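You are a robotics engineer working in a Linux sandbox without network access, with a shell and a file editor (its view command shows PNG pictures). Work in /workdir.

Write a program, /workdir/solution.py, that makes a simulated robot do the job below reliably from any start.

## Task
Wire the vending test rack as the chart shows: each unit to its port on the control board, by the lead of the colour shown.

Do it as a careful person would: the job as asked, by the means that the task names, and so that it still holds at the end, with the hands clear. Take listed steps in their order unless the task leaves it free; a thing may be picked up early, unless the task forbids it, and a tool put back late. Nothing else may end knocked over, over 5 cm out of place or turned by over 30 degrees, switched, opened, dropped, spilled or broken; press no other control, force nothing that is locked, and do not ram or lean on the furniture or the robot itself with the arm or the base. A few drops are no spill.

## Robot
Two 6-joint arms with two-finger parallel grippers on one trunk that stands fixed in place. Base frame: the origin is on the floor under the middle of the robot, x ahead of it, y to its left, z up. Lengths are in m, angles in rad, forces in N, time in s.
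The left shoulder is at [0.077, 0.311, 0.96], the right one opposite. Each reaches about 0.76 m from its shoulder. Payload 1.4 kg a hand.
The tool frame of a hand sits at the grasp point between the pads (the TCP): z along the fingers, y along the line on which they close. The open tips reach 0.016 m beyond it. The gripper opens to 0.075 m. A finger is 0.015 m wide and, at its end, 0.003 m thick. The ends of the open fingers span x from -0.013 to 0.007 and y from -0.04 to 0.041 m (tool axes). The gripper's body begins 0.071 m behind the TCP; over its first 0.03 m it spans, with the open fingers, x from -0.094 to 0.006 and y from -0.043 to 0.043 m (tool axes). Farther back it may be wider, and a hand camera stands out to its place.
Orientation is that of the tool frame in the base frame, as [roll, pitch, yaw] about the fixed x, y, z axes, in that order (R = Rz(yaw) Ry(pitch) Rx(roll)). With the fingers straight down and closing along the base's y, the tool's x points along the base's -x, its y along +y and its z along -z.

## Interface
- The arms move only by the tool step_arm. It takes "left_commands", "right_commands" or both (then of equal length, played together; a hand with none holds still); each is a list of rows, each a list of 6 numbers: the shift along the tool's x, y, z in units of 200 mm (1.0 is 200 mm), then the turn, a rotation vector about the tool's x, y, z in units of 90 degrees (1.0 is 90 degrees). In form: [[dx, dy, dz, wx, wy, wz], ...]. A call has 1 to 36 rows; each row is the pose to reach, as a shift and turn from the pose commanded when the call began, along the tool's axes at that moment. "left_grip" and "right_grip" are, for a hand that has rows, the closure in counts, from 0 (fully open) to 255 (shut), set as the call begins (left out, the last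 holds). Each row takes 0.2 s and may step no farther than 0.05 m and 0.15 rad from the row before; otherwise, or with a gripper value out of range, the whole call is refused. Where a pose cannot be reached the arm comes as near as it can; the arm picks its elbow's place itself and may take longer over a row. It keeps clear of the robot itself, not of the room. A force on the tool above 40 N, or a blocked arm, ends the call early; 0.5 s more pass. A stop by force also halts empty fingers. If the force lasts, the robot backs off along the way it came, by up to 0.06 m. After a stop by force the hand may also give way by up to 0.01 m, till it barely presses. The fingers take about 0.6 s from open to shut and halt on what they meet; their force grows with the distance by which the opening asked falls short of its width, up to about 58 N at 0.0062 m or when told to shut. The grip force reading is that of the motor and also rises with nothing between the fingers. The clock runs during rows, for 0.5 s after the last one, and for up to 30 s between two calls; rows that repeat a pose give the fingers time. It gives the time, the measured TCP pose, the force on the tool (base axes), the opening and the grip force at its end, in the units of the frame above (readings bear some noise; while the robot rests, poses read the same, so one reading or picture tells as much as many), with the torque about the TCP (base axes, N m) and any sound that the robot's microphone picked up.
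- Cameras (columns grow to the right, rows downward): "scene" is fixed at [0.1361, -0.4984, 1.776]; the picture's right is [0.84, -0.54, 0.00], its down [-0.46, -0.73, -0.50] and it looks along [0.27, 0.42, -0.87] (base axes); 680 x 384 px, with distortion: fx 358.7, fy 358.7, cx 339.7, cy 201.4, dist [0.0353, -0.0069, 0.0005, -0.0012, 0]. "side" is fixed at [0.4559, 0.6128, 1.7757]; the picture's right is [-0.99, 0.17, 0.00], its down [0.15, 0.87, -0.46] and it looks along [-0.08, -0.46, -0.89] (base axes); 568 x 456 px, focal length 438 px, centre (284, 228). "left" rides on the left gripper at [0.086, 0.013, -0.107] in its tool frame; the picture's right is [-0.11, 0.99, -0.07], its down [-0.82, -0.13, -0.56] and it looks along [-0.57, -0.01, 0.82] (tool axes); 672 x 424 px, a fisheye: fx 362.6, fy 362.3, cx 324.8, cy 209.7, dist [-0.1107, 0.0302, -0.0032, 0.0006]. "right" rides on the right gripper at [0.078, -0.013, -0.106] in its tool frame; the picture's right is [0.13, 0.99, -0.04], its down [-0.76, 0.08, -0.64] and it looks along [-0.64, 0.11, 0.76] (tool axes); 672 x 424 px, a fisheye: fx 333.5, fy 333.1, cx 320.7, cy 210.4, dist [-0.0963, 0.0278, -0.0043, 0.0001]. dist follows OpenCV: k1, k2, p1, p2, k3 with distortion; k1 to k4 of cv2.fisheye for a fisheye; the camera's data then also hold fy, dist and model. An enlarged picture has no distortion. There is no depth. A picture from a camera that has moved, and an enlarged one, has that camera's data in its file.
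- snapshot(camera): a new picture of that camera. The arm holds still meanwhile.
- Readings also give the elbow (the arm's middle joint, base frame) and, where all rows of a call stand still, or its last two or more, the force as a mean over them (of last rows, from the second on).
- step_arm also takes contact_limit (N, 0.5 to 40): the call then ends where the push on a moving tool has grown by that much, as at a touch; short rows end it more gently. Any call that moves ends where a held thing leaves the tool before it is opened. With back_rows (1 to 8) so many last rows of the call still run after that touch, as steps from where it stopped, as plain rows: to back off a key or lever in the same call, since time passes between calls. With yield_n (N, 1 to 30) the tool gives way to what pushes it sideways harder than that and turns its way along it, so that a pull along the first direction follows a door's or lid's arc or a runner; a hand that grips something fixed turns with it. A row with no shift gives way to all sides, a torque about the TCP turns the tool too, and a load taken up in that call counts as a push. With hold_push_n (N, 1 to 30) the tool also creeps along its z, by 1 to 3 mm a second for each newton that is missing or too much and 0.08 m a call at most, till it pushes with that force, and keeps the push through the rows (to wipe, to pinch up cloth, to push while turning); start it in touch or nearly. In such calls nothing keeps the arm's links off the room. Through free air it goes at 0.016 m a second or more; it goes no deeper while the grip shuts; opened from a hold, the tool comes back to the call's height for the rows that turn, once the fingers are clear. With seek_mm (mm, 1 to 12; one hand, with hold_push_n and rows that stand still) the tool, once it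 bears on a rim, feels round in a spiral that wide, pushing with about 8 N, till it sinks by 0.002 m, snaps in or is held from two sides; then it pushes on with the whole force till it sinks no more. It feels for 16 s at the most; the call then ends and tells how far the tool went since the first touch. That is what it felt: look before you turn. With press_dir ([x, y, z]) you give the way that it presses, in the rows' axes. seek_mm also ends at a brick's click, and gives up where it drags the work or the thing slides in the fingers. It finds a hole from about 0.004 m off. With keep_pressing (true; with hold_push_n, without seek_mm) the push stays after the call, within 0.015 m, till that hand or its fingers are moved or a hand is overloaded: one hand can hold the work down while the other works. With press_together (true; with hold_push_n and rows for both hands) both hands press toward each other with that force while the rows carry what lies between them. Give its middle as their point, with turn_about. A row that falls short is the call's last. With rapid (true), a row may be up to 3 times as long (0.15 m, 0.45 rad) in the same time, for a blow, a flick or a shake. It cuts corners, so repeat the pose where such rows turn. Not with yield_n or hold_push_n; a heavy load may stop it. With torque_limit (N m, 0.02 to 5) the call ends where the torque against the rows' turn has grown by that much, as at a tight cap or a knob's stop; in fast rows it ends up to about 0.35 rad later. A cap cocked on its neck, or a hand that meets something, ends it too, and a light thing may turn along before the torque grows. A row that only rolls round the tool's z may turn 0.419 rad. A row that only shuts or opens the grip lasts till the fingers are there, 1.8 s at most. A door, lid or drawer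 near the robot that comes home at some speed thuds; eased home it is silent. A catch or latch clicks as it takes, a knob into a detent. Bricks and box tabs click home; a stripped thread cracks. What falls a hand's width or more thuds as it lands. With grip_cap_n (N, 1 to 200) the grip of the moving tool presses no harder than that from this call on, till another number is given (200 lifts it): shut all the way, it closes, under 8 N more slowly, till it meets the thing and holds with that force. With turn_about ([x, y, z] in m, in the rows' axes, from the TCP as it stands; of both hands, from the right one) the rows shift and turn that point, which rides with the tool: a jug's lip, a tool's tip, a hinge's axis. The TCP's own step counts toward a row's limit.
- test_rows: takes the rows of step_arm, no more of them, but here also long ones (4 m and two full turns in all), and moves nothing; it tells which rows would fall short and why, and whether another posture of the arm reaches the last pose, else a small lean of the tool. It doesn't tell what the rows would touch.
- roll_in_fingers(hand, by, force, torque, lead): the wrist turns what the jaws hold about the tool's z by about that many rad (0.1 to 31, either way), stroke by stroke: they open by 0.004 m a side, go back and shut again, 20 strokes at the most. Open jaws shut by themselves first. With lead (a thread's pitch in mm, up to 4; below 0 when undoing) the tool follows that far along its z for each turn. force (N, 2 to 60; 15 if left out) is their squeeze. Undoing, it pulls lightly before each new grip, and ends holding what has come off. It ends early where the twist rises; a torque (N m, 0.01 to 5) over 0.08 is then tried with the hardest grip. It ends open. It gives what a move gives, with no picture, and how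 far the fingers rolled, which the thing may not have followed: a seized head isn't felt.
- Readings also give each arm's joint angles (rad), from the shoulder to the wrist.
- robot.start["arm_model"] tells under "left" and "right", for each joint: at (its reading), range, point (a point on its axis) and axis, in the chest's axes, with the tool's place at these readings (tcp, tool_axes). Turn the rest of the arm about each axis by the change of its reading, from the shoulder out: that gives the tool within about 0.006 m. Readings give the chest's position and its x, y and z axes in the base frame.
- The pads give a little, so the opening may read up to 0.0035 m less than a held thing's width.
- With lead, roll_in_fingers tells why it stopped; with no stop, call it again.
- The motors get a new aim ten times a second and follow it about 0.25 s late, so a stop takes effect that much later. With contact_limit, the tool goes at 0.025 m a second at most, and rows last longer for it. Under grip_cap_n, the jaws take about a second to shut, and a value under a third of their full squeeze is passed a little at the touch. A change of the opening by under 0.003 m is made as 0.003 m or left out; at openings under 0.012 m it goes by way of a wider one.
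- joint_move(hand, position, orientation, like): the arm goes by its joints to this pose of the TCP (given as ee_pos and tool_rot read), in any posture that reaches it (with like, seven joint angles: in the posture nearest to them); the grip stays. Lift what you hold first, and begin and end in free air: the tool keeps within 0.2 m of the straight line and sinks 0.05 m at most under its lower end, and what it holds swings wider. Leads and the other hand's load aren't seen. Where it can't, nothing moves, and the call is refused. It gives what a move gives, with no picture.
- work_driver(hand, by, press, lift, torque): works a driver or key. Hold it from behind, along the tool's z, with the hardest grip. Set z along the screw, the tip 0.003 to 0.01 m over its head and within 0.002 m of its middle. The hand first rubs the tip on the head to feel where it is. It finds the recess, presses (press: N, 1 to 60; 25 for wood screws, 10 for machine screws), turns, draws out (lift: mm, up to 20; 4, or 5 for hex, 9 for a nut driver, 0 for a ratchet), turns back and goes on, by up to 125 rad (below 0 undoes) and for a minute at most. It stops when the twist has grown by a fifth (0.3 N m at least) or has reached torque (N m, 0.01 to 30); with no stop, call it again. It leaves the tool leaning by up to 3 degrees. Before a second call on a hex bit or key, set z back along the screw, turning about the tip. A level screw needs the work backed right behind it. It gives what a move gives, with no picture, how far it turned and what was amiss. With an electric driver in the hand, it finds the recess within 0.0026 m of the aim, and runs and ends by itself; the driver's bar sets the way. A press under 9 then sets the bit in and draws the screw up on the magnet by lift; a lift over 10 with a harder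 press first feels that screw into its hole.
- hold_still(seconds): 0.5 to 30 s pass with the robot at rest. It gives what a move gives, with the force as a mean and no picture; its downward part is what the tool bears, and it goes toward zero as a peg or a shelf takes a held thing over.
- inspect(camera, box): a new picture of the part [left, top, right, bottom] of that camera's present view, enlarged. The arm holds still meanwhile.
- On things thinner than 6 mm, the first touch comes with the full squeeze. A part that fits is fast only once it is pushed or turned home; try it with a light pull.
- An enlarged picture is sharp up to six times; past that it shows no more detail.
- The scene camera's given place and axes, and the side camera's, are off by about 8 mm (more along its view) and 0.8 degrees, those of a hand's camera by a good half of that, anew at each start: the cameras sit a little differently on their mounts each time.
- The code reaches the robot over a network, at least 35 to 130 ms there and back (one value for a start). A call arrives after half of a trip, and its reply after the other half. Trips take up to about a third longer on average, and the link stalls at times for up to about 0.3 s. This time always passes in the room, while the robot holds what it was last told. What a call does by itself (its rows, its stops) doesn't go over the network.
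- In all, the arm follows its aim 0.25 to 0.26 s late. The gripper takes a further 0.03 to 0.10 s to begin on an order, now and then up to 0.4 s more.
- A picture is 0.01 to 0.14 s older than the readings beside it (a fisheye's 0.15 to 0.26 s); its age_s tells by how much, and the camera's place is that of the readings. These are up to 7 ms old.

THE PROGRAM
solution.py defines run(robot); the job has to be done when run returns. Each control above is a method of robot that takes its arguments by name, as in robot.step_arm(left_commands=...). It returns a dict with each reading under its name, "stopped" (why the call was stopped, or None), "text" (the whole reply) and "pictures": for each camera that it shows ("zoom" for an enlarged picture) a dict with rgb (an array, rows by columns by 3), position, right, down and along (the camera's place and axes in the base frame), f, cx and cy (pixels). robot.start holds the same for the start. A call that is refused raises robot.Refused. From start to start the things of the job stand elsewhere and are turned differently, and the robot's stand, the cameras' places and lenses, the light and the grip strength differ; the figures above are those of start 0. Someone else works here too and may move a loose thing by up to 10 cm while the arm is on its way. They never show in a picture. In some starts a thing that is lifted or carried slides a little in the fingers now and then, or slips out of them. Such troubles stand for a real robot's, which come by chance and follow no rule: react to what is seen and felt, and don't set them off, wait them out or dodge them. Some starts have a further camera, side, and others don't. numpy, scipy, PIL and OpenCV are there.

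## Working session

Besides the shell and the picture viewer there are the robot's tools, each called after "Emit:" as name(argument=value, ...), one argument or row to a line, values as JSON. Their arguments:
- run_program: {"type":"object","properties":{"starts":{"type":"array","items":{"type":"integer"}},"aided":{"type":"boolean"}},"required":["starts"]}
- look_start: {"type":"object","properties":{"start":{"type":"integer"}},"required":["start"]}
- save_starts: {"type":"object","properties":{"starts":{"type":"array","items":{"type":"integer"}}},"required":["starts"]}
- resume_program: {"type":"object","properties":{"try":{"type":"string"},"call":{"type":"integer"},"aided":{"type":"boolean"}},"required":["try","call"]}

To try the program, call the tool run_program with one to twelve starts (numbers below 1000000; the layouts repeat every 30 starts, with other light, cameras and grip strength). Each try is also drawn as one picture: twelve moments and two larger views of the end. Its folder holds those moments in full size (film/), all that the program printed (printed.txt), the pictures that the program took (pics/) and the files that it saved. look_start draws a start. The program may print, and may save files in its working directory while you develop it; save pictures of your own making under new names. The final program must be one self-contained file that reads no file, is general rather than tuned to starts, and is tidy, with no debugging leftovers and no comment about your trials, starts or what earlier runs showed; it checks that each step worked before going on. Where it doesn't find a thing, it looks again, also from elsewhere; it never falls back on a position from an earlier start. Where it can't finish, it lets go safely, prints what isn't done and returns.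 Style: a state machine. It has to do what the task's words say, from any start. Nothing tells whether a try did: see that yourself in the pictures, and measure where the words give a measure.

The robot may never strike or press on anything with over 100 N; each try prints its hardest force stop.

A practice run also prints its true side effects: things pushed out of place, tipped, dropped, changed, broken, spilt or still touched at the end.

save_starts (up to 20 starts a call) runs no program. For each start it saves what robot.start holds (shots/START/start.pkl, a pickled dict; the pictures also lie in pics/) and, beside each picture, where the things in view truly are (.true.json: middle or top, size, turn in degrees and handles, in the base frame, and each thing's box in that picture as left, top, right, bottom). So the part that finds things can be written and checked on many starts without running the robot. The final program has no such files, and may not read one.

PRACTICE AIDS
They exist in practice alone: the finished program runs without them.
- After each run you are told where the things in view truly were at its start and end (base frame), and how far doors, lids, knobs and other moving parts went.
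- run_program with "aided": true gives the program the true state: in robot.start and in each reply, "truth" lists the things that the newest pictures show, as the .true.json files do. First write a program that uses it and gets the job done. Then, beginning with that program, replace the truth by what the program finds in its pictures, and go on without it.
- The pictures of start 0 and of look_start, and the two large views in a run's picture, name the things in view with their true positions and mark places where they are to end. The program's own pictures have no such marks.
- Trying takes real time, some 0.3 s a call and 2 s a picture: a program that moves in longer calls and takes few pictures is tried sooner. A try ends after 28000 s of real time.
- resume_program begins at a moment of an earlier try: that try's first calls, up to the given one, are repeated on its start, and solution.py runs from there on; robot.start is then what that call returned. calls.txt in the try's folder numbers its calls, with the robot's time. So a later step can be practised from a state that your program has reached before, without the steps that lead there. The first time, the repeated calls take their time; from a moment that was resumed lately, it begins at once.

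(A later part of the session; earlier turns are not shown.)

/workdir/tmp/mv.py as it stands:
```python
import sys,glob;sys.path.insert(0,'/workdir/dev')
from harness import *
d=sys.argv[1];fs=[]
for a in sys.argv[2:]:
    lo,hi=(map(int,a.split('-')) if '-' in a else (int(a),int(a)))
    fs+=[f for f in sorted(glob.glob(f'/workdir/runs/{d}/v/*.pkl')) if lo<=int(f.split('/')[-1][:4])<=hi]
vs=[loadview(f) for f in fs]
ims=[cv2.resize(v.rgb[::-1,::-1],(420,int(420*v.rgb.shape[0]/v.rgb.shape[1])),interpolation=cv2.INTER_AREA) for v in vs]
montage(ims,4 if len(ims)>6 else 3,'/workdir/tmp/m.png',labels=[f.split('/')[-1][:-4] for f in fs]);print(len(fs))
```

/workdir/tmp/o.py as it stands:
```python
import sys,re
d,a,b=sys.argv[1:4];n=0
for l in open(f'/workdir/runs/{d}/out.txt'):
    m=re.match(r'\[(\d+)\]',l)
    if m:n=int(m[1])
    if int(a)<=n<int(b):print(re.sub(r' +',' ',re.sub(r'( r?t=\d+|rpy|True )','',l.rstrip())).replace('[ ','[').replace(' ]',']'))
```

Emit:
run_program(
  starts=[324,325,326,327,328,329,330,331,332,333,334,335],
  aided=true,
)

```text
start 324: the program ran to its end; ended at 663 s after 570 calls; force stops 0; side effects: none; picture: runs/056_start324/film.png
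truly, at the start (base frame, m): yellow lead middle [0.535, 0.379, 0.749]; yellow plug middle [0.605, 0.462, 0.754], turned -59.0 degrees; yellow plug middle [0.641, 0.402, 0.754], turned -59.0 degrees; blue lead middle [0.333, 0.138, 0.75]; blue plug middle [0.405, 0.19, 0.754], turned -78.0 degrees; blue plug middle [0.419, 0.121, 0.754], turned -78.0 degrees; green lead middle [0.34, -0.069, 0.75]; green plug middle [0.426, -0.046, 0.754], turned -99.0 degrees; green plug middle [0.416, -0.115, 0.754], turned -99.0 degrees; white lead middle [0.607, -0.353, 0.751]; white plug middle [0.706, -0.292, 0.754], turned -77.0 degrees; white plug middle [0.716, -0.358, 0.754], turned -73.0 degrees; red lead middle [0.628, -0.439, 0.751]; red plug middle [0.748, -0.437, 0.754], turned -105.0 degrees; red plug middle [0.73, -0.504, 0.754], turned -105.0 degrees
truly, at the end (base frame, m): yellow lead middle [0.386, 0.194, 0.766]; yellow plug middle [0.458, 0.305, 0.791], turned -83.0 degrees; yellow plug middle [0.479, 0.106, 0.791], turned -85.0 degrees; blue lead middle [0.391, 0.173, 0.781]; blue plug middle [0.468, 0.216, 0.791], turned -84.0 degrees; blue plug middle [0.475, 0.147, 0.791], turned -84.0 degrees; green lead middle [0.414, -0.059, 0.781]; green plug middle [0.491, -0.016, 0.791], turned -84.0 degrees; green plug middle [0.498, -0.086, 0.791], turned -84.0 degrees; white lead middle [0.404, -0.06, 0.768]; white plug middle [0.481, 0.064, 0.791], turned -83.0 degrees; white plug middle [0.504, -0.167, 0.791], turned -85.0 degrees; red lead middle [0.406, -0.117, 0.77]; red plug middle [0.484, 0.024, 0.791], turned -83.0 degrees; red plug middle [0.512, -0.239, 0.792], turned -84.0 degrees

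start 325: the program ran to its end; ended at 690 s after 605 calls; force stops 0; side effects: none; picture: runs/056_start325/film.png
truly, at the start (base frame, m): yellow lead middle [0.44, 0.402, 0.735]; yellow plug middle [0.544, 0.431, 0.74], turned -93.0 degrees; yellow plug middle [0.54, 0.361, 0.74], turned -93.0 degrees; blue lead middle [0.338, 0.12, 0.735]; blue plug middle [0.418, 0.159, 0.74], turned -88.0 degrees; blue plug middle [0.421, 0.089, 0.74], turned -88.0 degrees; green lead middle [0.335, -0.043, 0.735]; green plug middle [0.42, -0.016, 0.74], turned -96.0 degrees; green plug middle [0.413, -0.085, 0.74], turned -96.0 degrees; white lead middle [0.592, -0.217, 0.758]; white plug middle [0.667, -0.25, 0.74], turned -109.0 degrees; white plug middle [0.643, -0.315, 0.739], turned -110.0 degrees; red lead middle [0.568, -0.452, 0.735]; red plug middle [0.688, -0.454, 0.74], turned -108.0 degrees; red plug middle [0.666, -0.521, 0.74], turned -108.0 degrees; vending test rack middle [0.528, 0.009, 0.795], turned -89.0 degrees
truly, at the end (base frame, m): yellow lead middle [0.376, 0.173, 0.755]; yellow plug middle [0.461, 0.274, 0.777], turned -87.0 degrees; yellow plug middle [0.465, 0.074, 0.777], turned -90.0 degrees; blue lead middle [0.383, 0.148, 0.767]; blue plug middle [0.462, 0.185, 0.777], turned -89.0 degrees; blue plug middle [0.464, 0.115, 0.777], turned -89.0 degrees; green lead middle [0.387, -0.086, 0.767]; green plug middle [0.467, -0.049, 0.777], turned -89.0 degrees; green plug middle [0.469, -0.119, 0.777], turned -89.0 degrees; white lead middle [0.323, -0.239, 0.703]; white plug middle [0.469, -0.2, 0.777], turned 92.0 degrees; white plug middle [0.287, -0.253, 0.537], turned 160.0 degrees; red lead middle [0.375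, -0.143, 0.759]; red plug middle [0.465, -0.008, 0.777], turned -88.0 degrees; red plug middle [0.47, -0.272, 0.778], turned -89.0 degrees

start 326: the program ran to its end; ended at 617 s after 556 calls; force stops 0; side effects: none; picture: runs/056_start326/film.png
truly, at the start (base frame, m): yellow lead middle [0.626, 0.194, 0.751]; yellow plug middle [0.713, 0.258, 0.756], turned -73.0 degrees; yellow plug middle [0.734, 0.191, 0.756], turned -73.0 degrees; blue lead middle [0.354, 0.032, 0.752]; blue plug middle [0.427, 0.081, 0.756], turned -80.0 degrees; blue plug middle [0.44, 0.012, 0.756], turned -80.0 degrees; green lead middle [0.334, -0.171, 0.752]; green plug middle [0.412, -0.128, 0.756], turned -85.0 degrees; green plug middle [0.418, -0.198, 0.756], turned -85.0 degrees; white lead middle [0.553, -0.396, 0.751]; white plug middle [0.672, -0.394, 0.756], turned -118.0 degrees; white plug middle [0.639, -0.456, 0.756], turned -118.0 degrees; red lead middle [0.587, -0.488, 0.751]; red plug middle [0.712, -0.485, 0.756], turned -112.0 degrees; red plug middle [0.685, -0.55, 0.756], turned -112.0 degrees
truly, at the end (base frame, m): yellow lead middle [0.402, 0.12, 0.769]; yellow plug middle [0.491, 0.223, 0.793], turned -91.0 degrees; yellow plug middle [0.483, 0.023, 0.794], turned -93.0 degrees; blue lead middle [0.406, 0.1, 0.783]; blue plug middle [0.488, 0.133, 0.793], turned -91.0 degrees; blue plug middle [0.485, 0.063, 0.793], turned -92.0 degrees; green lead middle [0.397, -0.132, 0.783]; green plug middle [0.479, -0.101, 0.793], turned -93.0 degrees; green plug middle [0.476, -0.17, 0.793], turned -92.0 degrees; white lead middle [0.388, -0.137, 0.77]; white plug middle [0.48, -0.019, 0.793], turned -91.0 degrees; white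 plug middle [0.471, -0.251, 0.793], turned -93.0 degrees; red lead middle [0.382, -0.191, 0.771]; red plug middle [0.479, -0.06, 0.794], turned -92.0 degrees; red plug middle [0.468, -0.323, 0.794], turned -92.0 degrees

start 327: the program ran to its end; ended at 588 s after 524 calls; force stops 0; side effects: none; picture: runs/056_start327/film.png
truly, at the start (base frame, m): yellow lead middle [0.605, 0.262, 0.742]; yellow plug middle [0.708, 0.295, 0.746], turned -91.0 degrees; yellow plug middle [0.707, 0.225, 0.746], turned -91.0 degrees; blue lead middle [0.366, -0.018, 0.742]; blue plug middle [0.454, -0.018, 0.746], turned -113.0 degrees; blue plug middle [0.426, -0.082, 0.746], turned -113.0 degrees; green lead middle [0.34, -0.228, 0.742]; green plug middle [0.429, -0.231, 0.746], turned -115.0 degrees; green plug middle [0.399, -0.294, 0.746], turned -115.0 degrees; white lead middle [0.396, -0.446, 0.742]; white plug middle [0.506, -0.473, 0.746], turned -122.0 degrees; white plug middle [0.469, -0.533, 0.746], turned -122.0 degrees; red lead middle [0.491, -0.583, 0.742]; red plug middle [0.607, -0.549, 0.746], turned -90.0 degrees; red plug middle [0.606, -0.619, 0.746], turned -90.0 degrees
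truly, at the end (base frame, m): yellow lead middle [0.41, 0.063, 0.762]; yellow plug middle [0.498, 0.161, 0.784], turned -90.0 degrees; yellow plug middle [0.495, -0.039, 0.784], turned -92.0 degrees; blue lead middle [0.416, 0.038, 0.774]; blue plug middle [0.497, 0.072, 0.784], turned -91.0 degrees; blue plug middle [0.496, 0.002, 0.784], turned -91.0 degrees; green lead middle [0.412, -0.196, 0.774]; green plug middle [0.493, -0.162, 0.784], turned -91.0 degrees; green plug middle [0.493, -0.232, 0.784], turned -91.0 degrees; white lead middle [0.403, -0.195, 0.761]; white plug middle [0.493, -0.081, 0.784], turned -90.0 degrees; white plug middle [0.49, -0.313, 0.784], turned -92.0 degrees; red lead middle [0.398, -0.252, 0.763]; red plug middle [0.492, -0.122, 0.784], turned -90.0 degrees; red plug middle [0.489, -0.385, 0.785], turned -90.0 degrees

start 328: the program ran to its end; ended at 631 s after 571 calls; force stops 0; side effects: none; picture: runs/056_start328/film.png
truly, at the start (base frame, m): yellow lead middle [0.633, 0.381, 0.742]; yellow plug middle [0.716, 0.45, 0.746], turned -69.0 degrees; yellow plug middle [0.74, 0.384, 0.746], turned -69.0 degrees; blue lead middle [0.331, 0.204, 0.742]; blue plug middle [0.415, 0.232, 0.746], turned -95.0 degrees; blue plug middle [0.409, 0.162, 0.746], turned -95.0 degrees; green lead middle [0.331, 0.024, 0.742]; green plug middle [0.404, 0.074, 0.746], turned -79.0 degrees; green plug middle [0.417, 0.005, 0.746], turned -79.0 degrees; white lead middle [0.55, -0.328, 0.743]; white plug middle [0.643, -0.262, 0.746], turned -71.0 degrees; white plug middle [0.662, -0.329, 0.746], turned -72.0 degrees; red lead middle [0.582, -0.411, 0.743]; red plug middle [0.701, -0.407, 0.746], turned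 -101.0 degrees; red plug middle [0.686, -0.474, 0.746], turned -106.0 degrees; vending test rack middle [0.516, 0.098, 0.802], turned -92.0 degrees
truly, at the end (base frame, m): yellow lead middle [0.374, 0.268, 0.762]; yellow plug middle [0.464, 0.366, 0.784], turned -91.0 degrees; yellow plug middle [0.457, 0.167, 0.784], turned -94.0 degrees; blue lead middle [0.379, 0.244, 0.774]; blue plug middle [0.461, 0.277, 0.784], turned -92.0 degrees; blue plug middle [0.459, 0.207, 0.784], turned -91.0 degrees; green lead middle [0.371, 0.01, 0.775]; green plug middle [0.453, 0.043, 0.784], turned -92.0 degrees; green plug middle [0.451, -0.027, 0.784], turned -92.0 degrees; white lead middle [0.362, 0.012, 0.76]; white plug middle [0.454, 0.125, 0.784], turned -91.0 degrees; white plug middle [0.446, -0.108, 0.784], turned -93.0 degrees; red lead middle [0.379, -0.046, 0.773]; red plug middle [0.453, 0.084, 0.784], turned 89.0 degrees; red plug middle [0.443, -0.18, 0.784], turned 88.0 degrees

start 329: the program ran to its end; ended at 759 s after 624 calls; force stops 0; side effects: none; picture: runs/056_start329/film.png
truly, at the start (base frame, m): yellow lead middle [0.606, 0.246, 0.748]; yellow plug middle [0.67, 0.333, 0.752], turned -55.0 degrees; yellow plug middle [0.71, 0.275, 0.752], turned -55.0 degrees; blue lead middle [0.357, 0.149, 0.748]; blue plug middle [0.436, 0.187, 0.752], turned -88.0 degrees; blue plug middle [0.439, 0.117, 0.752], turned -88.0 degrees; green lead middle [0.338, -0.13, 0.748]; green plug middle [0.414, -0.085, 0.752], turned -82.0 degrees; green plug middle [0.423, -0.154, 0.752], turned -82.0 degrees; white lead middle [0.589, -0.312, 0.748]; white plug middle [0.69, -0.245, 0.752], turned -98.0 degrees; white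 plug middle [0.68, -0.315, 0.752], turned -99.0 degrees; red lead middle [0.611, -0.511, 0.748]; red plug middle [0.695, -0.424, 0.752], turned -60.0 degrees; red plug middle [0.729, -0.484, 0.752], turned -60.0 degrees
truly, at the end (base frame, m): yellow lead middle [0.387, 0.19, 0.765]; yellow plug middle [0.471, 0.286, 0.79], turned -88.0 degrees; yellow plug middle [0.473, 0.086, 0.79], turned -90.0 degrees; blue lead middle [0.392, 0.161, 0.78]; blue plug middle [0.472, 0.197, 0.79], turned -89.0 degrees; blue plug middle [0.472, 0.127, 0.79], turned -89.0 degrees; green lead middle [0.393, -0.072, 0.78]; green plug middle [0.473, -0.037, 0.79], turned -90.0 degrees; green plug middle [0.474, -0.107, 0.79], turned -90.0 degrees; white lead middle [0.389, -0.086, 0.768]; white plug middle [0.471, 0.044, 0.79], turned -89.0 degrees; white plug middle [0.474, -0.188, 0.79], turned -90.0 degrees; red lead middle [0.381, -0.128, 0.768]; red plug middle [0.472, 0.003, 0.79], turned -88.0 degrees; red plug middle [0.475, -0.26, 0.79], turned -89.0 degrees

start 330: the program ran to its end; ended at 606 s after 543 calls; force stops 0; side effects: none; picture: runs/056_start330/film.png
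truly, at the start (base frame, m): yellow lead middle [0.387, 0.415, 0.746]; yellow plug middle [0.453, 0.5, 0.751], turned -57.0 degrees; yellow plug middle [0.491, 0.442, 0.751], turned -57.0 degrees; blue lead middle [0.314, 0.175, 0.747]; blue plug middle [0.396, 0.21, 0.751], turned -90.0 degrees; blue plug middle [0.395, 0.14, 0.751], turned -90.0 degrees; green lead middle [0.325, -0.036, 0.747]; green plug middle [0.404, 0.004, 0.751], turned -86.0 degrees; green plug middle [0.409, -0.066, 0.751], turned -86.0 degrees; white lead middle [0.61, -0.132, 0.746]; white plug middle [0.723, -0.141, 0.751], turned -113.0 degrees; white plug middle [0.696, -0.205, 0.751], turned -113.0 degrees; red lead middle [0.594, -0.445, 0.744]; red plug middle [0.688, -0.37, 0.751], turned -68.0 degrees; red plug middle [0.715, -0.435, 0.751], turned -68.0 degrees
truly, at the end (base frame, m): yellow lead middle [0.343, 0.235, 0.766]; yellow plug middle [0.425, 0.339, 0.789], turned -85.0 degrees; yellow plug middle [0.435, 0.139, 0.789], turned -89.0 degrees; blue lead middle [0.351, 0.21, 0.778]; blue plug middle [0.43, 0.25, 0.788], turned -87.0 degrees; blue plug middle [0.433, 0.18, 0.788], turned -87.0 degrees; green lead middle [0.362, -0.023, 0.778]; green plug middle [0.441, 0.016, 0.788], turned -87.0 degrees; green plug middle [0.445, -0.054, 0.788], turned -87.0 degrees; white lead middle [0.353, -0.017, 0.766]; white plug middle [0.436, 0.097, 0.788], turned -86.0 degrees; white plug middle [0.447, -0.135, 0.789], turned -88.0 degrees; red lead middle [0.353, -0.079, 0.765]; red plug middle [0.438, 0.057, 0.789], turned -86.0 degrees; red plug middle [0.451, -0.207, 0.789], turned -87.0 degrees

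start 331: the program ran to its end; ended at 632 s after 574 calls; force stops 0; side effects: none; picture: runs/056_start331/film.png
truly, at the start (base frame, m): yellow lead middle [0.505, 0.377, 0.752]; yellow plug middle [0.584, 0.413, 0.756], turned -64.0 degrees; yellow plug middle [0.615, 0.35, 0.756], turned -64.0 degrees; blue lead middle [0.313, 0.133, 0.752]; blue plug middle [0.388, 0.179, 0.756], turned -82.0 degrees; blue plug middle [0.398, 0.11, 0.756], turned -82.0 degrees; green lead middle [0.327, -0.086, 0.752]; green plug middle [0.405, -0.044, 0.756], turned -85.0 degrees; green plug middle [0.411, -0.114, 0.756], turned -85.0 degrees; white lead middle [0.581, -0.261, 0.752]; white plug middle [0.685, -0.216, 0.756], turned -85.0 degrees; white plug middle [0.692, -0.286, 0.756], turned -85.0 degrees; red lead middle [0.66, -0.521, 0.741]; red plug middle [0.736, -0.43, 0.756], turned -55.0 degrees; red plug middle [0.776, -0.487, 0.756], turned -55.0 degrees
truly, at the end (base frame, m): yellow lead middle [0.364, 0.216, 0.78]; yellow plug middle [0.444, 0.304, 0.794], turned -86.0 degrees; yellow plug middle [0.45, 0.104, 0.794], turned -90.0 degrees; blue lead middle [0.369, 0.178, 0.779]; blue plug middle [0.447, 0.215, 0.794], turned -89.0 degrees; blue plug middle [0.449, 0.145, 0.794], turned -89.0 degrees; green lead middle [0.374, -0.056, 0.783]; green plug middle [0.454, -0.019, 0.794], turned -89.0 degrees; green plug middle [0.456, -0.089, 0.794], turned -89.0 degrees; white lead middle [0.366, -0.055, 0.768]; white plug middle [0.45, 0.062, 0.794], turned -88.0 degrees; white plug middle [0.456, -0.17, 0.794], turned -89.0 degrees; red lead middle [0.363, -0.113, 0.771]; red plug middle [0.451, 0.022, 0.794], turned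 -88.0 degrees; red plug middle [0.458, -0.242, 0.794], turned -88.0 degrees

start 332: the program ran to its end; ended at 600 s after 534 calls; force stops 0; side effects: none; picture: runs/056_start332/film.png
truly, at the start (base frame, m): yellow lead middle [0.661, 0.443, 0.736]; yellow plug middle [0.769, 0.444, 0.74], turned -108.0 degrees; yellow plug middle [0.748, 0.378, 0.74], turned -108.0 degrees; blue lead middle [0.363, 0.169, 0.736]; blue plug middle [0.449, 0.193, 0.74], turned -98.0 degrees; blue plug middle [0.439, 0.124, 0.74], turned -98.0 degrees; green lead middle [0.344, -0.091, 0.736]; green plug middle [0.427, -0.059, 0.74], turned -92.0 degrees; green plug middle [0.424, -0.129, 0.74], turned -92.0 degrees; white lead middle [0.462, -0.337, 0.737]; white plug middle [0.574, -0.296, 0.74], turned -81.0 degrees; white plug middle [0.561, -0.345, 0.741], turned -72.0 degrees; red lead middle [0.504, -0.411, 0.737]; red plug middle [0.621, -0.417, 0.74], turned -106.0 degrees; red plug middle [0.611, -0.464, 0.74], turned -106.0 degrees
truly, at the end (base frame, m): yellow lead middle [0.418, 0.231, 0.756]; yellow plug middle [0.512, 0.325, 0.778], turned -92.0 degrees; yellow plug middle [0.498, 0.125, 0.778], turned -95.0 degrees; blue lead middle [0.422, 0.206, 0.768]; blue plug middle [0.505, 0.235, 0.778], turned -94.0 degrees; blue plug middle [0.5, 0.166, 0.778], turned -94.0 degrees; green lead middle [0.406, -0.027, 0.768]; green plug middle [0.489, 0.002, 0.778], turned -94.0 degrees; green plug middle [0.484, -0.068, 0.778], turned -94.0 degrees; white lead middle [0.397, -0.026, 0.754]; white plug middle [0.493, 0.084, 0.778], turned -92.0 degrees; white plug middle [0.477, -0.148, 0.778], turned -95.0 degrees; red lead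 middle [0.389, -0.082, 0.756]; red plug middle [0.49, 0.043, 0.778], turned -93.0 degrees; red plug middle [0.472, -0.22, 0.778], turned -94.0 degrees

start 333: the program ran to its end; ended at 735 s after 624 calls; force stops 0; side effects: none; picture: runs/056_start333/film.png
truly, at the start (base frame, m): yellow lead middle [0.667, 0.417, 0.748]; yellow plug middle [0.774, 0.426, 0.752], turned -104.0 degrees; yellow plug middle [0.758, 0.358, 0.752], turned -104.0 degrees; blue lead middle [0.354, 0.133, 0.748]; blue plug middle [0.436, 0.166, 0.752], turned -92.0 degrees; blue plug middle [0.434, 0.096, 0.752], turned -91.0 degrees; green lead middle [0.341, 0.009, 0.748]; green plug middle [0.427, 0.03, 0.752], turned -100.0 degrees; green plug middle [0.415, -0.039, 0.752], turned -100.0 degrees; white lead middle [0.505, -0.281, 0.748]; white plug middle [0.616, -0.257, 0.752], turned -96.0 degrees; white plug middle [0.609, -0.327, 0.752], turned -96.0 degrees; red lead middle [0.574, -0.451, 0.747]; red plug middle [0.69, -0.418, 0.752], turned -91.0 degrees; red plug middle [0.689, -0.488, 0.752], turned -91.0 degrees
truly, at the end (base frame, m): yellow lead middle [0.406, 0.245, 0.767]; yellow plug middle [0.497, 0.341, 0.79], turned -91.0 degrees; yellow plug middle [0.488, 0.141, 0.79], turned -94.0 degrees; blue lead middle [0.411, 0.22, 0.779]; blue plug middle [0.493, 0.251, 0.79], turned -93.0 degrees; blue plug middle [0.49, 0.181, 0.79], turned -92.0 degrees; green lead middle [0.399, -0.013, 0.779]; green plug middle [0.482, 0.018, 0.79], turned -93.0 degrees; green plug middle [0.478, -0.052, 0.79], turned -93.0 degrees; white lead middle [0.393, -0.007, 0.763]; white plug middle [0.484, 0.099, 0.79], turned -91.0 degrees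; white plug middle [0.473, -0.133, 0.79], turned -94.0 degrees; red lead middle [0.384, -0.068, 0.767]; red plug middle [0.482, 0.058, 0.79], turned -92.0 degrees; red plug middle [0.469, -0.205, 0.79], turned -93.0 degrees

start 334: the program ran to its end; ended at 707 s after 599 calls; force stops 0; side effects: none; picture: runs/056_start334/film.png
truly, at the start (base frame, m): yellow lead middle [0.644, 0.364, 0.739]; yellow plug middle [0.734, 0.343, 0.743], turned -105.0 degrees; yellow plug middle [0.716, 0.276, 0.743], turned -105.0 degrees; blue lead middle [0.382, 0.081, 0.739]; blue plug middle [0.47, 0.088, 0.743], turned -109.0 degrees; blue plug middle [0.447, 0.022, 0.743], turned -109.0 degrees; green lead middle [0.373, -0.069, 0.739]; green plug middle [0.461, -0.063, 0.743], turned -109.0 degrees; green plug middle [0.438, -0.129, 0.743], turned -109.0 degrees; white lead middle [0.582, -0.348, 0.739]; white plug middle [0.677, -0.287, 0.743], turned -75.0 degrees; white plug middle [0.695, -0.354, 0.743], turned -75.0 degrees; red lead middle [0.581, -0.497, 0.739]; red plug middle [0.697, -0.466, 0.743], turned -92.0 degrees; red plug middle [0.695, -0.535, 0.743], turned -92.0 degrees
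truly, at the end (base frame, m): yellow lead middle [0.439, 0.223, 0.763]; yellow plug middle [0.531, 0.302, 0.781], turned -94.0 degrees; yellow plug middle [0.511, 0.103, 0.781], turned -97.0 degrees; blue lead middle [0.44, 0.187, 0.765]; blue plug middle [0.522, 0.213, 0.781], turned -96.0 degrees; blue plug middle [0.515, 0.144, 0.781], turned -96.0 degrees; green lead middle [0.414, -0.046, 0.771]; green plug middle [0.498, -0.02, 0.781], turned -96.0 degrees; green plug middle [0.491, -0.09, 0.781], turned -96.0 degrees; white lead middle [0.404, -0.045, 0.758]; white plug middle [0.505, 0.062, 0.781], turned -95.0 degrees; white plug middle [0.481, -0.17, 0.781], turned -97.0 degrees; red lead middle [0.396, -0.1, 0.758]; red plug middle [0.5, 0.021, 0.781], turned -95.0 degrees; red plug middle [0.473, -0.242, 0.781], turned -96.0 degrees

start 335: the program ran to its end; ended at 607 s after 515 calls; force stops 0; side effects: none; picture: runs/056_start335/film.png
truly, at the start (base frame, m): yellow lead middle [0.573, 0.326, 0.738]; yellow plug middle [0.666, 0.343, 0.742], turned -83.0 degrees; yellow plug middle [0.674, 0.274, 0.742], turned -83.0 degrees; blue lead middle [0.302, 0.04, 0.738]; blue plug middle [0.374, 0.091, 0.742], turned -79.0 degrees; blue plug middle [0.388, 0.022, 0.742], turned -79.0 degrees; green lead middle [0.293, -0.108, 0.738]; green plug middle [0.381, -0.098, 0.742], turned -107.0 degrees; green plug middle [0.36, -0.165, 0.742], turned -107.0 degrees; white lead middle [0.393, -0.358, 0.738]; white plug middle [0.507, -0.355, 0.742], turned -107.0 degrees; white plug middle [0.487, -0.422, 0.742], turned -107.0 degrees; red lead middle [0.479, -0.534, 0.736]; red plug middle [0.577, -0.464, 0.742], turned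 -71.0 degrees; red plug middle [0.6, -0.53, 0.742], turned -71.0 degrees
truly, at the end (base frame, m): yellow lead middle [0.378, 0.184, 0.763]; yellow plug middle [0.474, 0.265, 0.78], turned -95.0 degrees; yellow plug middle [0.452, 0.065, 0.78], turned -97.0 degrees; blue lead middle [0.382, 0.15, 0.763]; blue plug middle [0.464, 0.176, 0.78], turned -97.0 degrees; blue plug middle [0.456, 0.106, 0.78], turned -97.0 degrees; green lead middle [0.355, -0.083, 0.77]; green plug middle [0.439, -0.057, 0.78], turned -97.0 degrees; green plug middle [0.431, -0.127, 0.78], turned -96.0 degrees; white lead middle [0.345, -0.082, 0.756]; white plug middle [0.446, 0.024, 0.78], turned -95.0 degrees; white plug middle [0.421, -0.207, 0.78], turned -97.0 degrees; red lead middle [0.335, -0.137, 0.757]; red plug middle [0.44, -0.016, 0.78], turned -95.0 degrees; red plug middle [0.413, -0.279, 0.78], turned -96.0 degrees
```

```bash
cd /workdir && cat > tmp/s.sh <<'E'
python3 /workdir/tmp/sum.py "$@" | grep -vE "^    [a-z]+@[0-9]+:( l-*PHcL)? lPH?caeuR\([A-Z]+,1[0-9]\) lPcaeuR\([A-Z]+,1[0-9]\)(R{10}<finish>)?$" | sed -e "s/'B', 'BILLS', 'C', 'COINS', 'D', 'DISPLAY', 'E', 'KEYPAD', 'MOTOR'\]/OK/" -e 's/ FINISH.*S\b//'
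E
sh tmp/s.sh 056
```

```text
056_start324 [569] t=660 rt=1162 
    yellow@191: lPHFcaeuR(B,16) lPcaeuR(CO,16)
    red@415: l-----Ds lPHcaeuR(D,10) lPcaeuR(MO,14)RRRRRRRRRR<finish>
    OK 10
056_start325 [604] t=687 rt=1174 
    white@294: l-PHcL lPcaeuR(DI,16) l l l
    red@450: lPHcaeuR(D,12) lPW lPW lPcaXL lPcaeuR(MO,12)RRRRRRRRR<finish>
    ['A', 'B', 'BILLS', 'COINS', 'D', 'DISPLAY', 'E', 'KEYPAD', 'MOTOR'] 9
056_start326 [555] t=614 rt=1097 
    yellow@192: l--PW l--PHFcL lPcaeuR(B,12) lPcaeuR(CO,16)
    OK 10
056_start327 [523] t=585 rt=1047 
    white@287: lPHcabaeuR(C,18) lPcaeuR(DI,16)
    OK 10
056_start328 [570] t=628 rt=1160 
    green@128: lPcabaeuR(BI,14) lPcaeuR(E,14)
    yellow@217: l-PHFcL lPcaeuR(B,14) lPcaeuR(CO,14)
    OK 10
056_start329 [623] t=756 rt=1235 
    yellow@190: l--PW l--PW l--PHFc?L l------Ds lPcaeuR(B,14) lPcaeuR(CO,16)
    OK 10
056_start330 [542] t=604 rt=1072 
    white@282: l--PHFcL lPcaeuR(C,16) lPcaeuR(DI,14)
    OK 10
056_start331 [573] t=629 rt=1123 
    white@304: lPHFcaeuR(C,16) lPcaeuR(DI,14)
    OK 10
056_start332 [533] t=598 rt=1043 
    yellow@198: l-----Ds lPHcaeuR(B,14) lPcaeuR(CO,16)
    OK 10
056_start333 [623] t=732 rt=1254 
    yellow@193: l-----Ds lPHcaeuR(B,12) lPcaeubaeuR(CO,14)
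    white@335: lPHFFcabaeuR(C,16) lPcaeuR(DI,14)
    OK 10
056_start334 [598] t=703 rt=1215 
    green@119: lPcaeuR(E,14) lPcaebabaeuR(BI,14)
    yellow@221: l-----Ds l--PHcL lPcaeuR(B,18) lPcaeuR(CO,14)
    OK 10
056_start335 [514] t=604 rt=1050 
    OK 10
```

```bash
cd /workdir; python3 tmp/o.py 056_start325 294 395 | grep -vE "press|sight_rack|settle" | cut -c1-190; python3 tmp/mv.py 056_start325 294-400
```

```text
[294] LOCATE white COINS
[298] PLAN white COINS ([184.5 -261.4 7.] [0. 0. -20.], [159.3 -326. 6.] [0. 0. -21.])
 plan_grasp None
 plan_grasp (twist -2.4] [13. 0. 45.] hold [-10.3 0. 11.] [180. 40. 180.] open 0.036 plug [182.9 -262.5 7.1] [2.5 0.5 -19.9], [-70. -245. 7.] [0. 0. -14.3])
[298] PICK white None
 confirm ([183.1 -261.2 5.2] [2.5 -0.5 -21.1], 0.90)
 confirm ([180.9 -261.5 3.8] [0.3 -0. -21.4], 0.89)
[307] HOIST white None
 pull [143. -408. 452.]
[324] LAND white None
[326] CARRY white None
 measure_hold w 0.0127 [1.9 -0.9 15.] [179. 37.2 -178.]
[329] LAY_DOWN white None
[332] CHOOSE_LEAD white None ([-77.2 -240.8 8.] [0. 5. 162.], [-205. -285.6 -261.] [0. -67. -82.])
[332] LOCATE white None
 confirm ([-26. 307.3 5.8] [-0.6 1.7 -145.8], 0.33)
 confirm ([287. -209.6 6.9] [1. -0.4 -6.1], 0.35)
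 confirm ([282.5 -213.5 7.7] [0.3 -5.2 -11.2], 0.35)
[351] PLAN white None ([-77.2 -241.8 7.] [0. 0. 159.], [-200.5 -253.7 -262.] [-0. -70. -83.])
 plan_grasp (twist [0. 0. 0.] hold [-10.3 0. 11.] [180. 40. 180.] open 0.036 plug [-78.5 -243. 10.9] [1.2 -3.1 -21.7], [-13. -207. 45.] [0. 0. 0.])
[351] PICK white DISPLAY
 confirm ([-78.1 -241.2 8.7] [-2.2 -2.2 -21.1], 0.89)
 confirm ([-78.2 -241.1 8.7] [0.5 -1.5 -21.2], 0.91)
[359] CARRY white DISPLAY
 measure_hold w 0.0127 [-9.6 -0.6 10.6] [179.4 39.5 180.]
[363] ALIGN white DISPLAY
 measure_hold w 0.0127 [-9.7 -0.8 10.7] [178.3 39.2 179.1]
[370] ENTER white DISPLAY ([-26.7 -208.7 45.] [0. -1. -180.], [-192.5 -253.8 -207.] [0. -70. -107.])
[374] PUSH white DISPLAY
 !! right None snap [-19.4 -207.3 57.4] [178. 40.3 178.8] [-17. -3. -0.]
[383] CHECK white DISPLAY ([-12.6 -207.9 45.] [0. -1. -180.], [-195.5 -257.8 -196.] [0. -70. -111.])
 in_socket [-11.6 -207. 45.] [-0.2 0.6 0.4]
[386] CHOOSE_LEAD white DISPLAY ([-12.6 -207.9 45.] [0. -1. -180.], [-195.5 -257.8 -196.] [0. -70. -111.])
[386] LOCATE white DISPLAY
 confirm ([286.3 -209.4 6.3] [-3.5 -1.7 -7.], 0.38)
 confirm ([133.2 -188.9 8.8] [0.1 -3. -57.8], 0.32)
 confirm ([-23.8 302.5 7.8] [-1. 0. 2.3], 0.27)
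 confirm ([281.6 -209. 6.5] [-0.4 -3.4 -7.4], 0.37)
 confirm ([168.5 -200. 5.5] [-0.3 2.6 -2.8], 0.35)
 confirm ([289. -209.8 6.] [-0. -0.3 175.1], 0.19)
35
```

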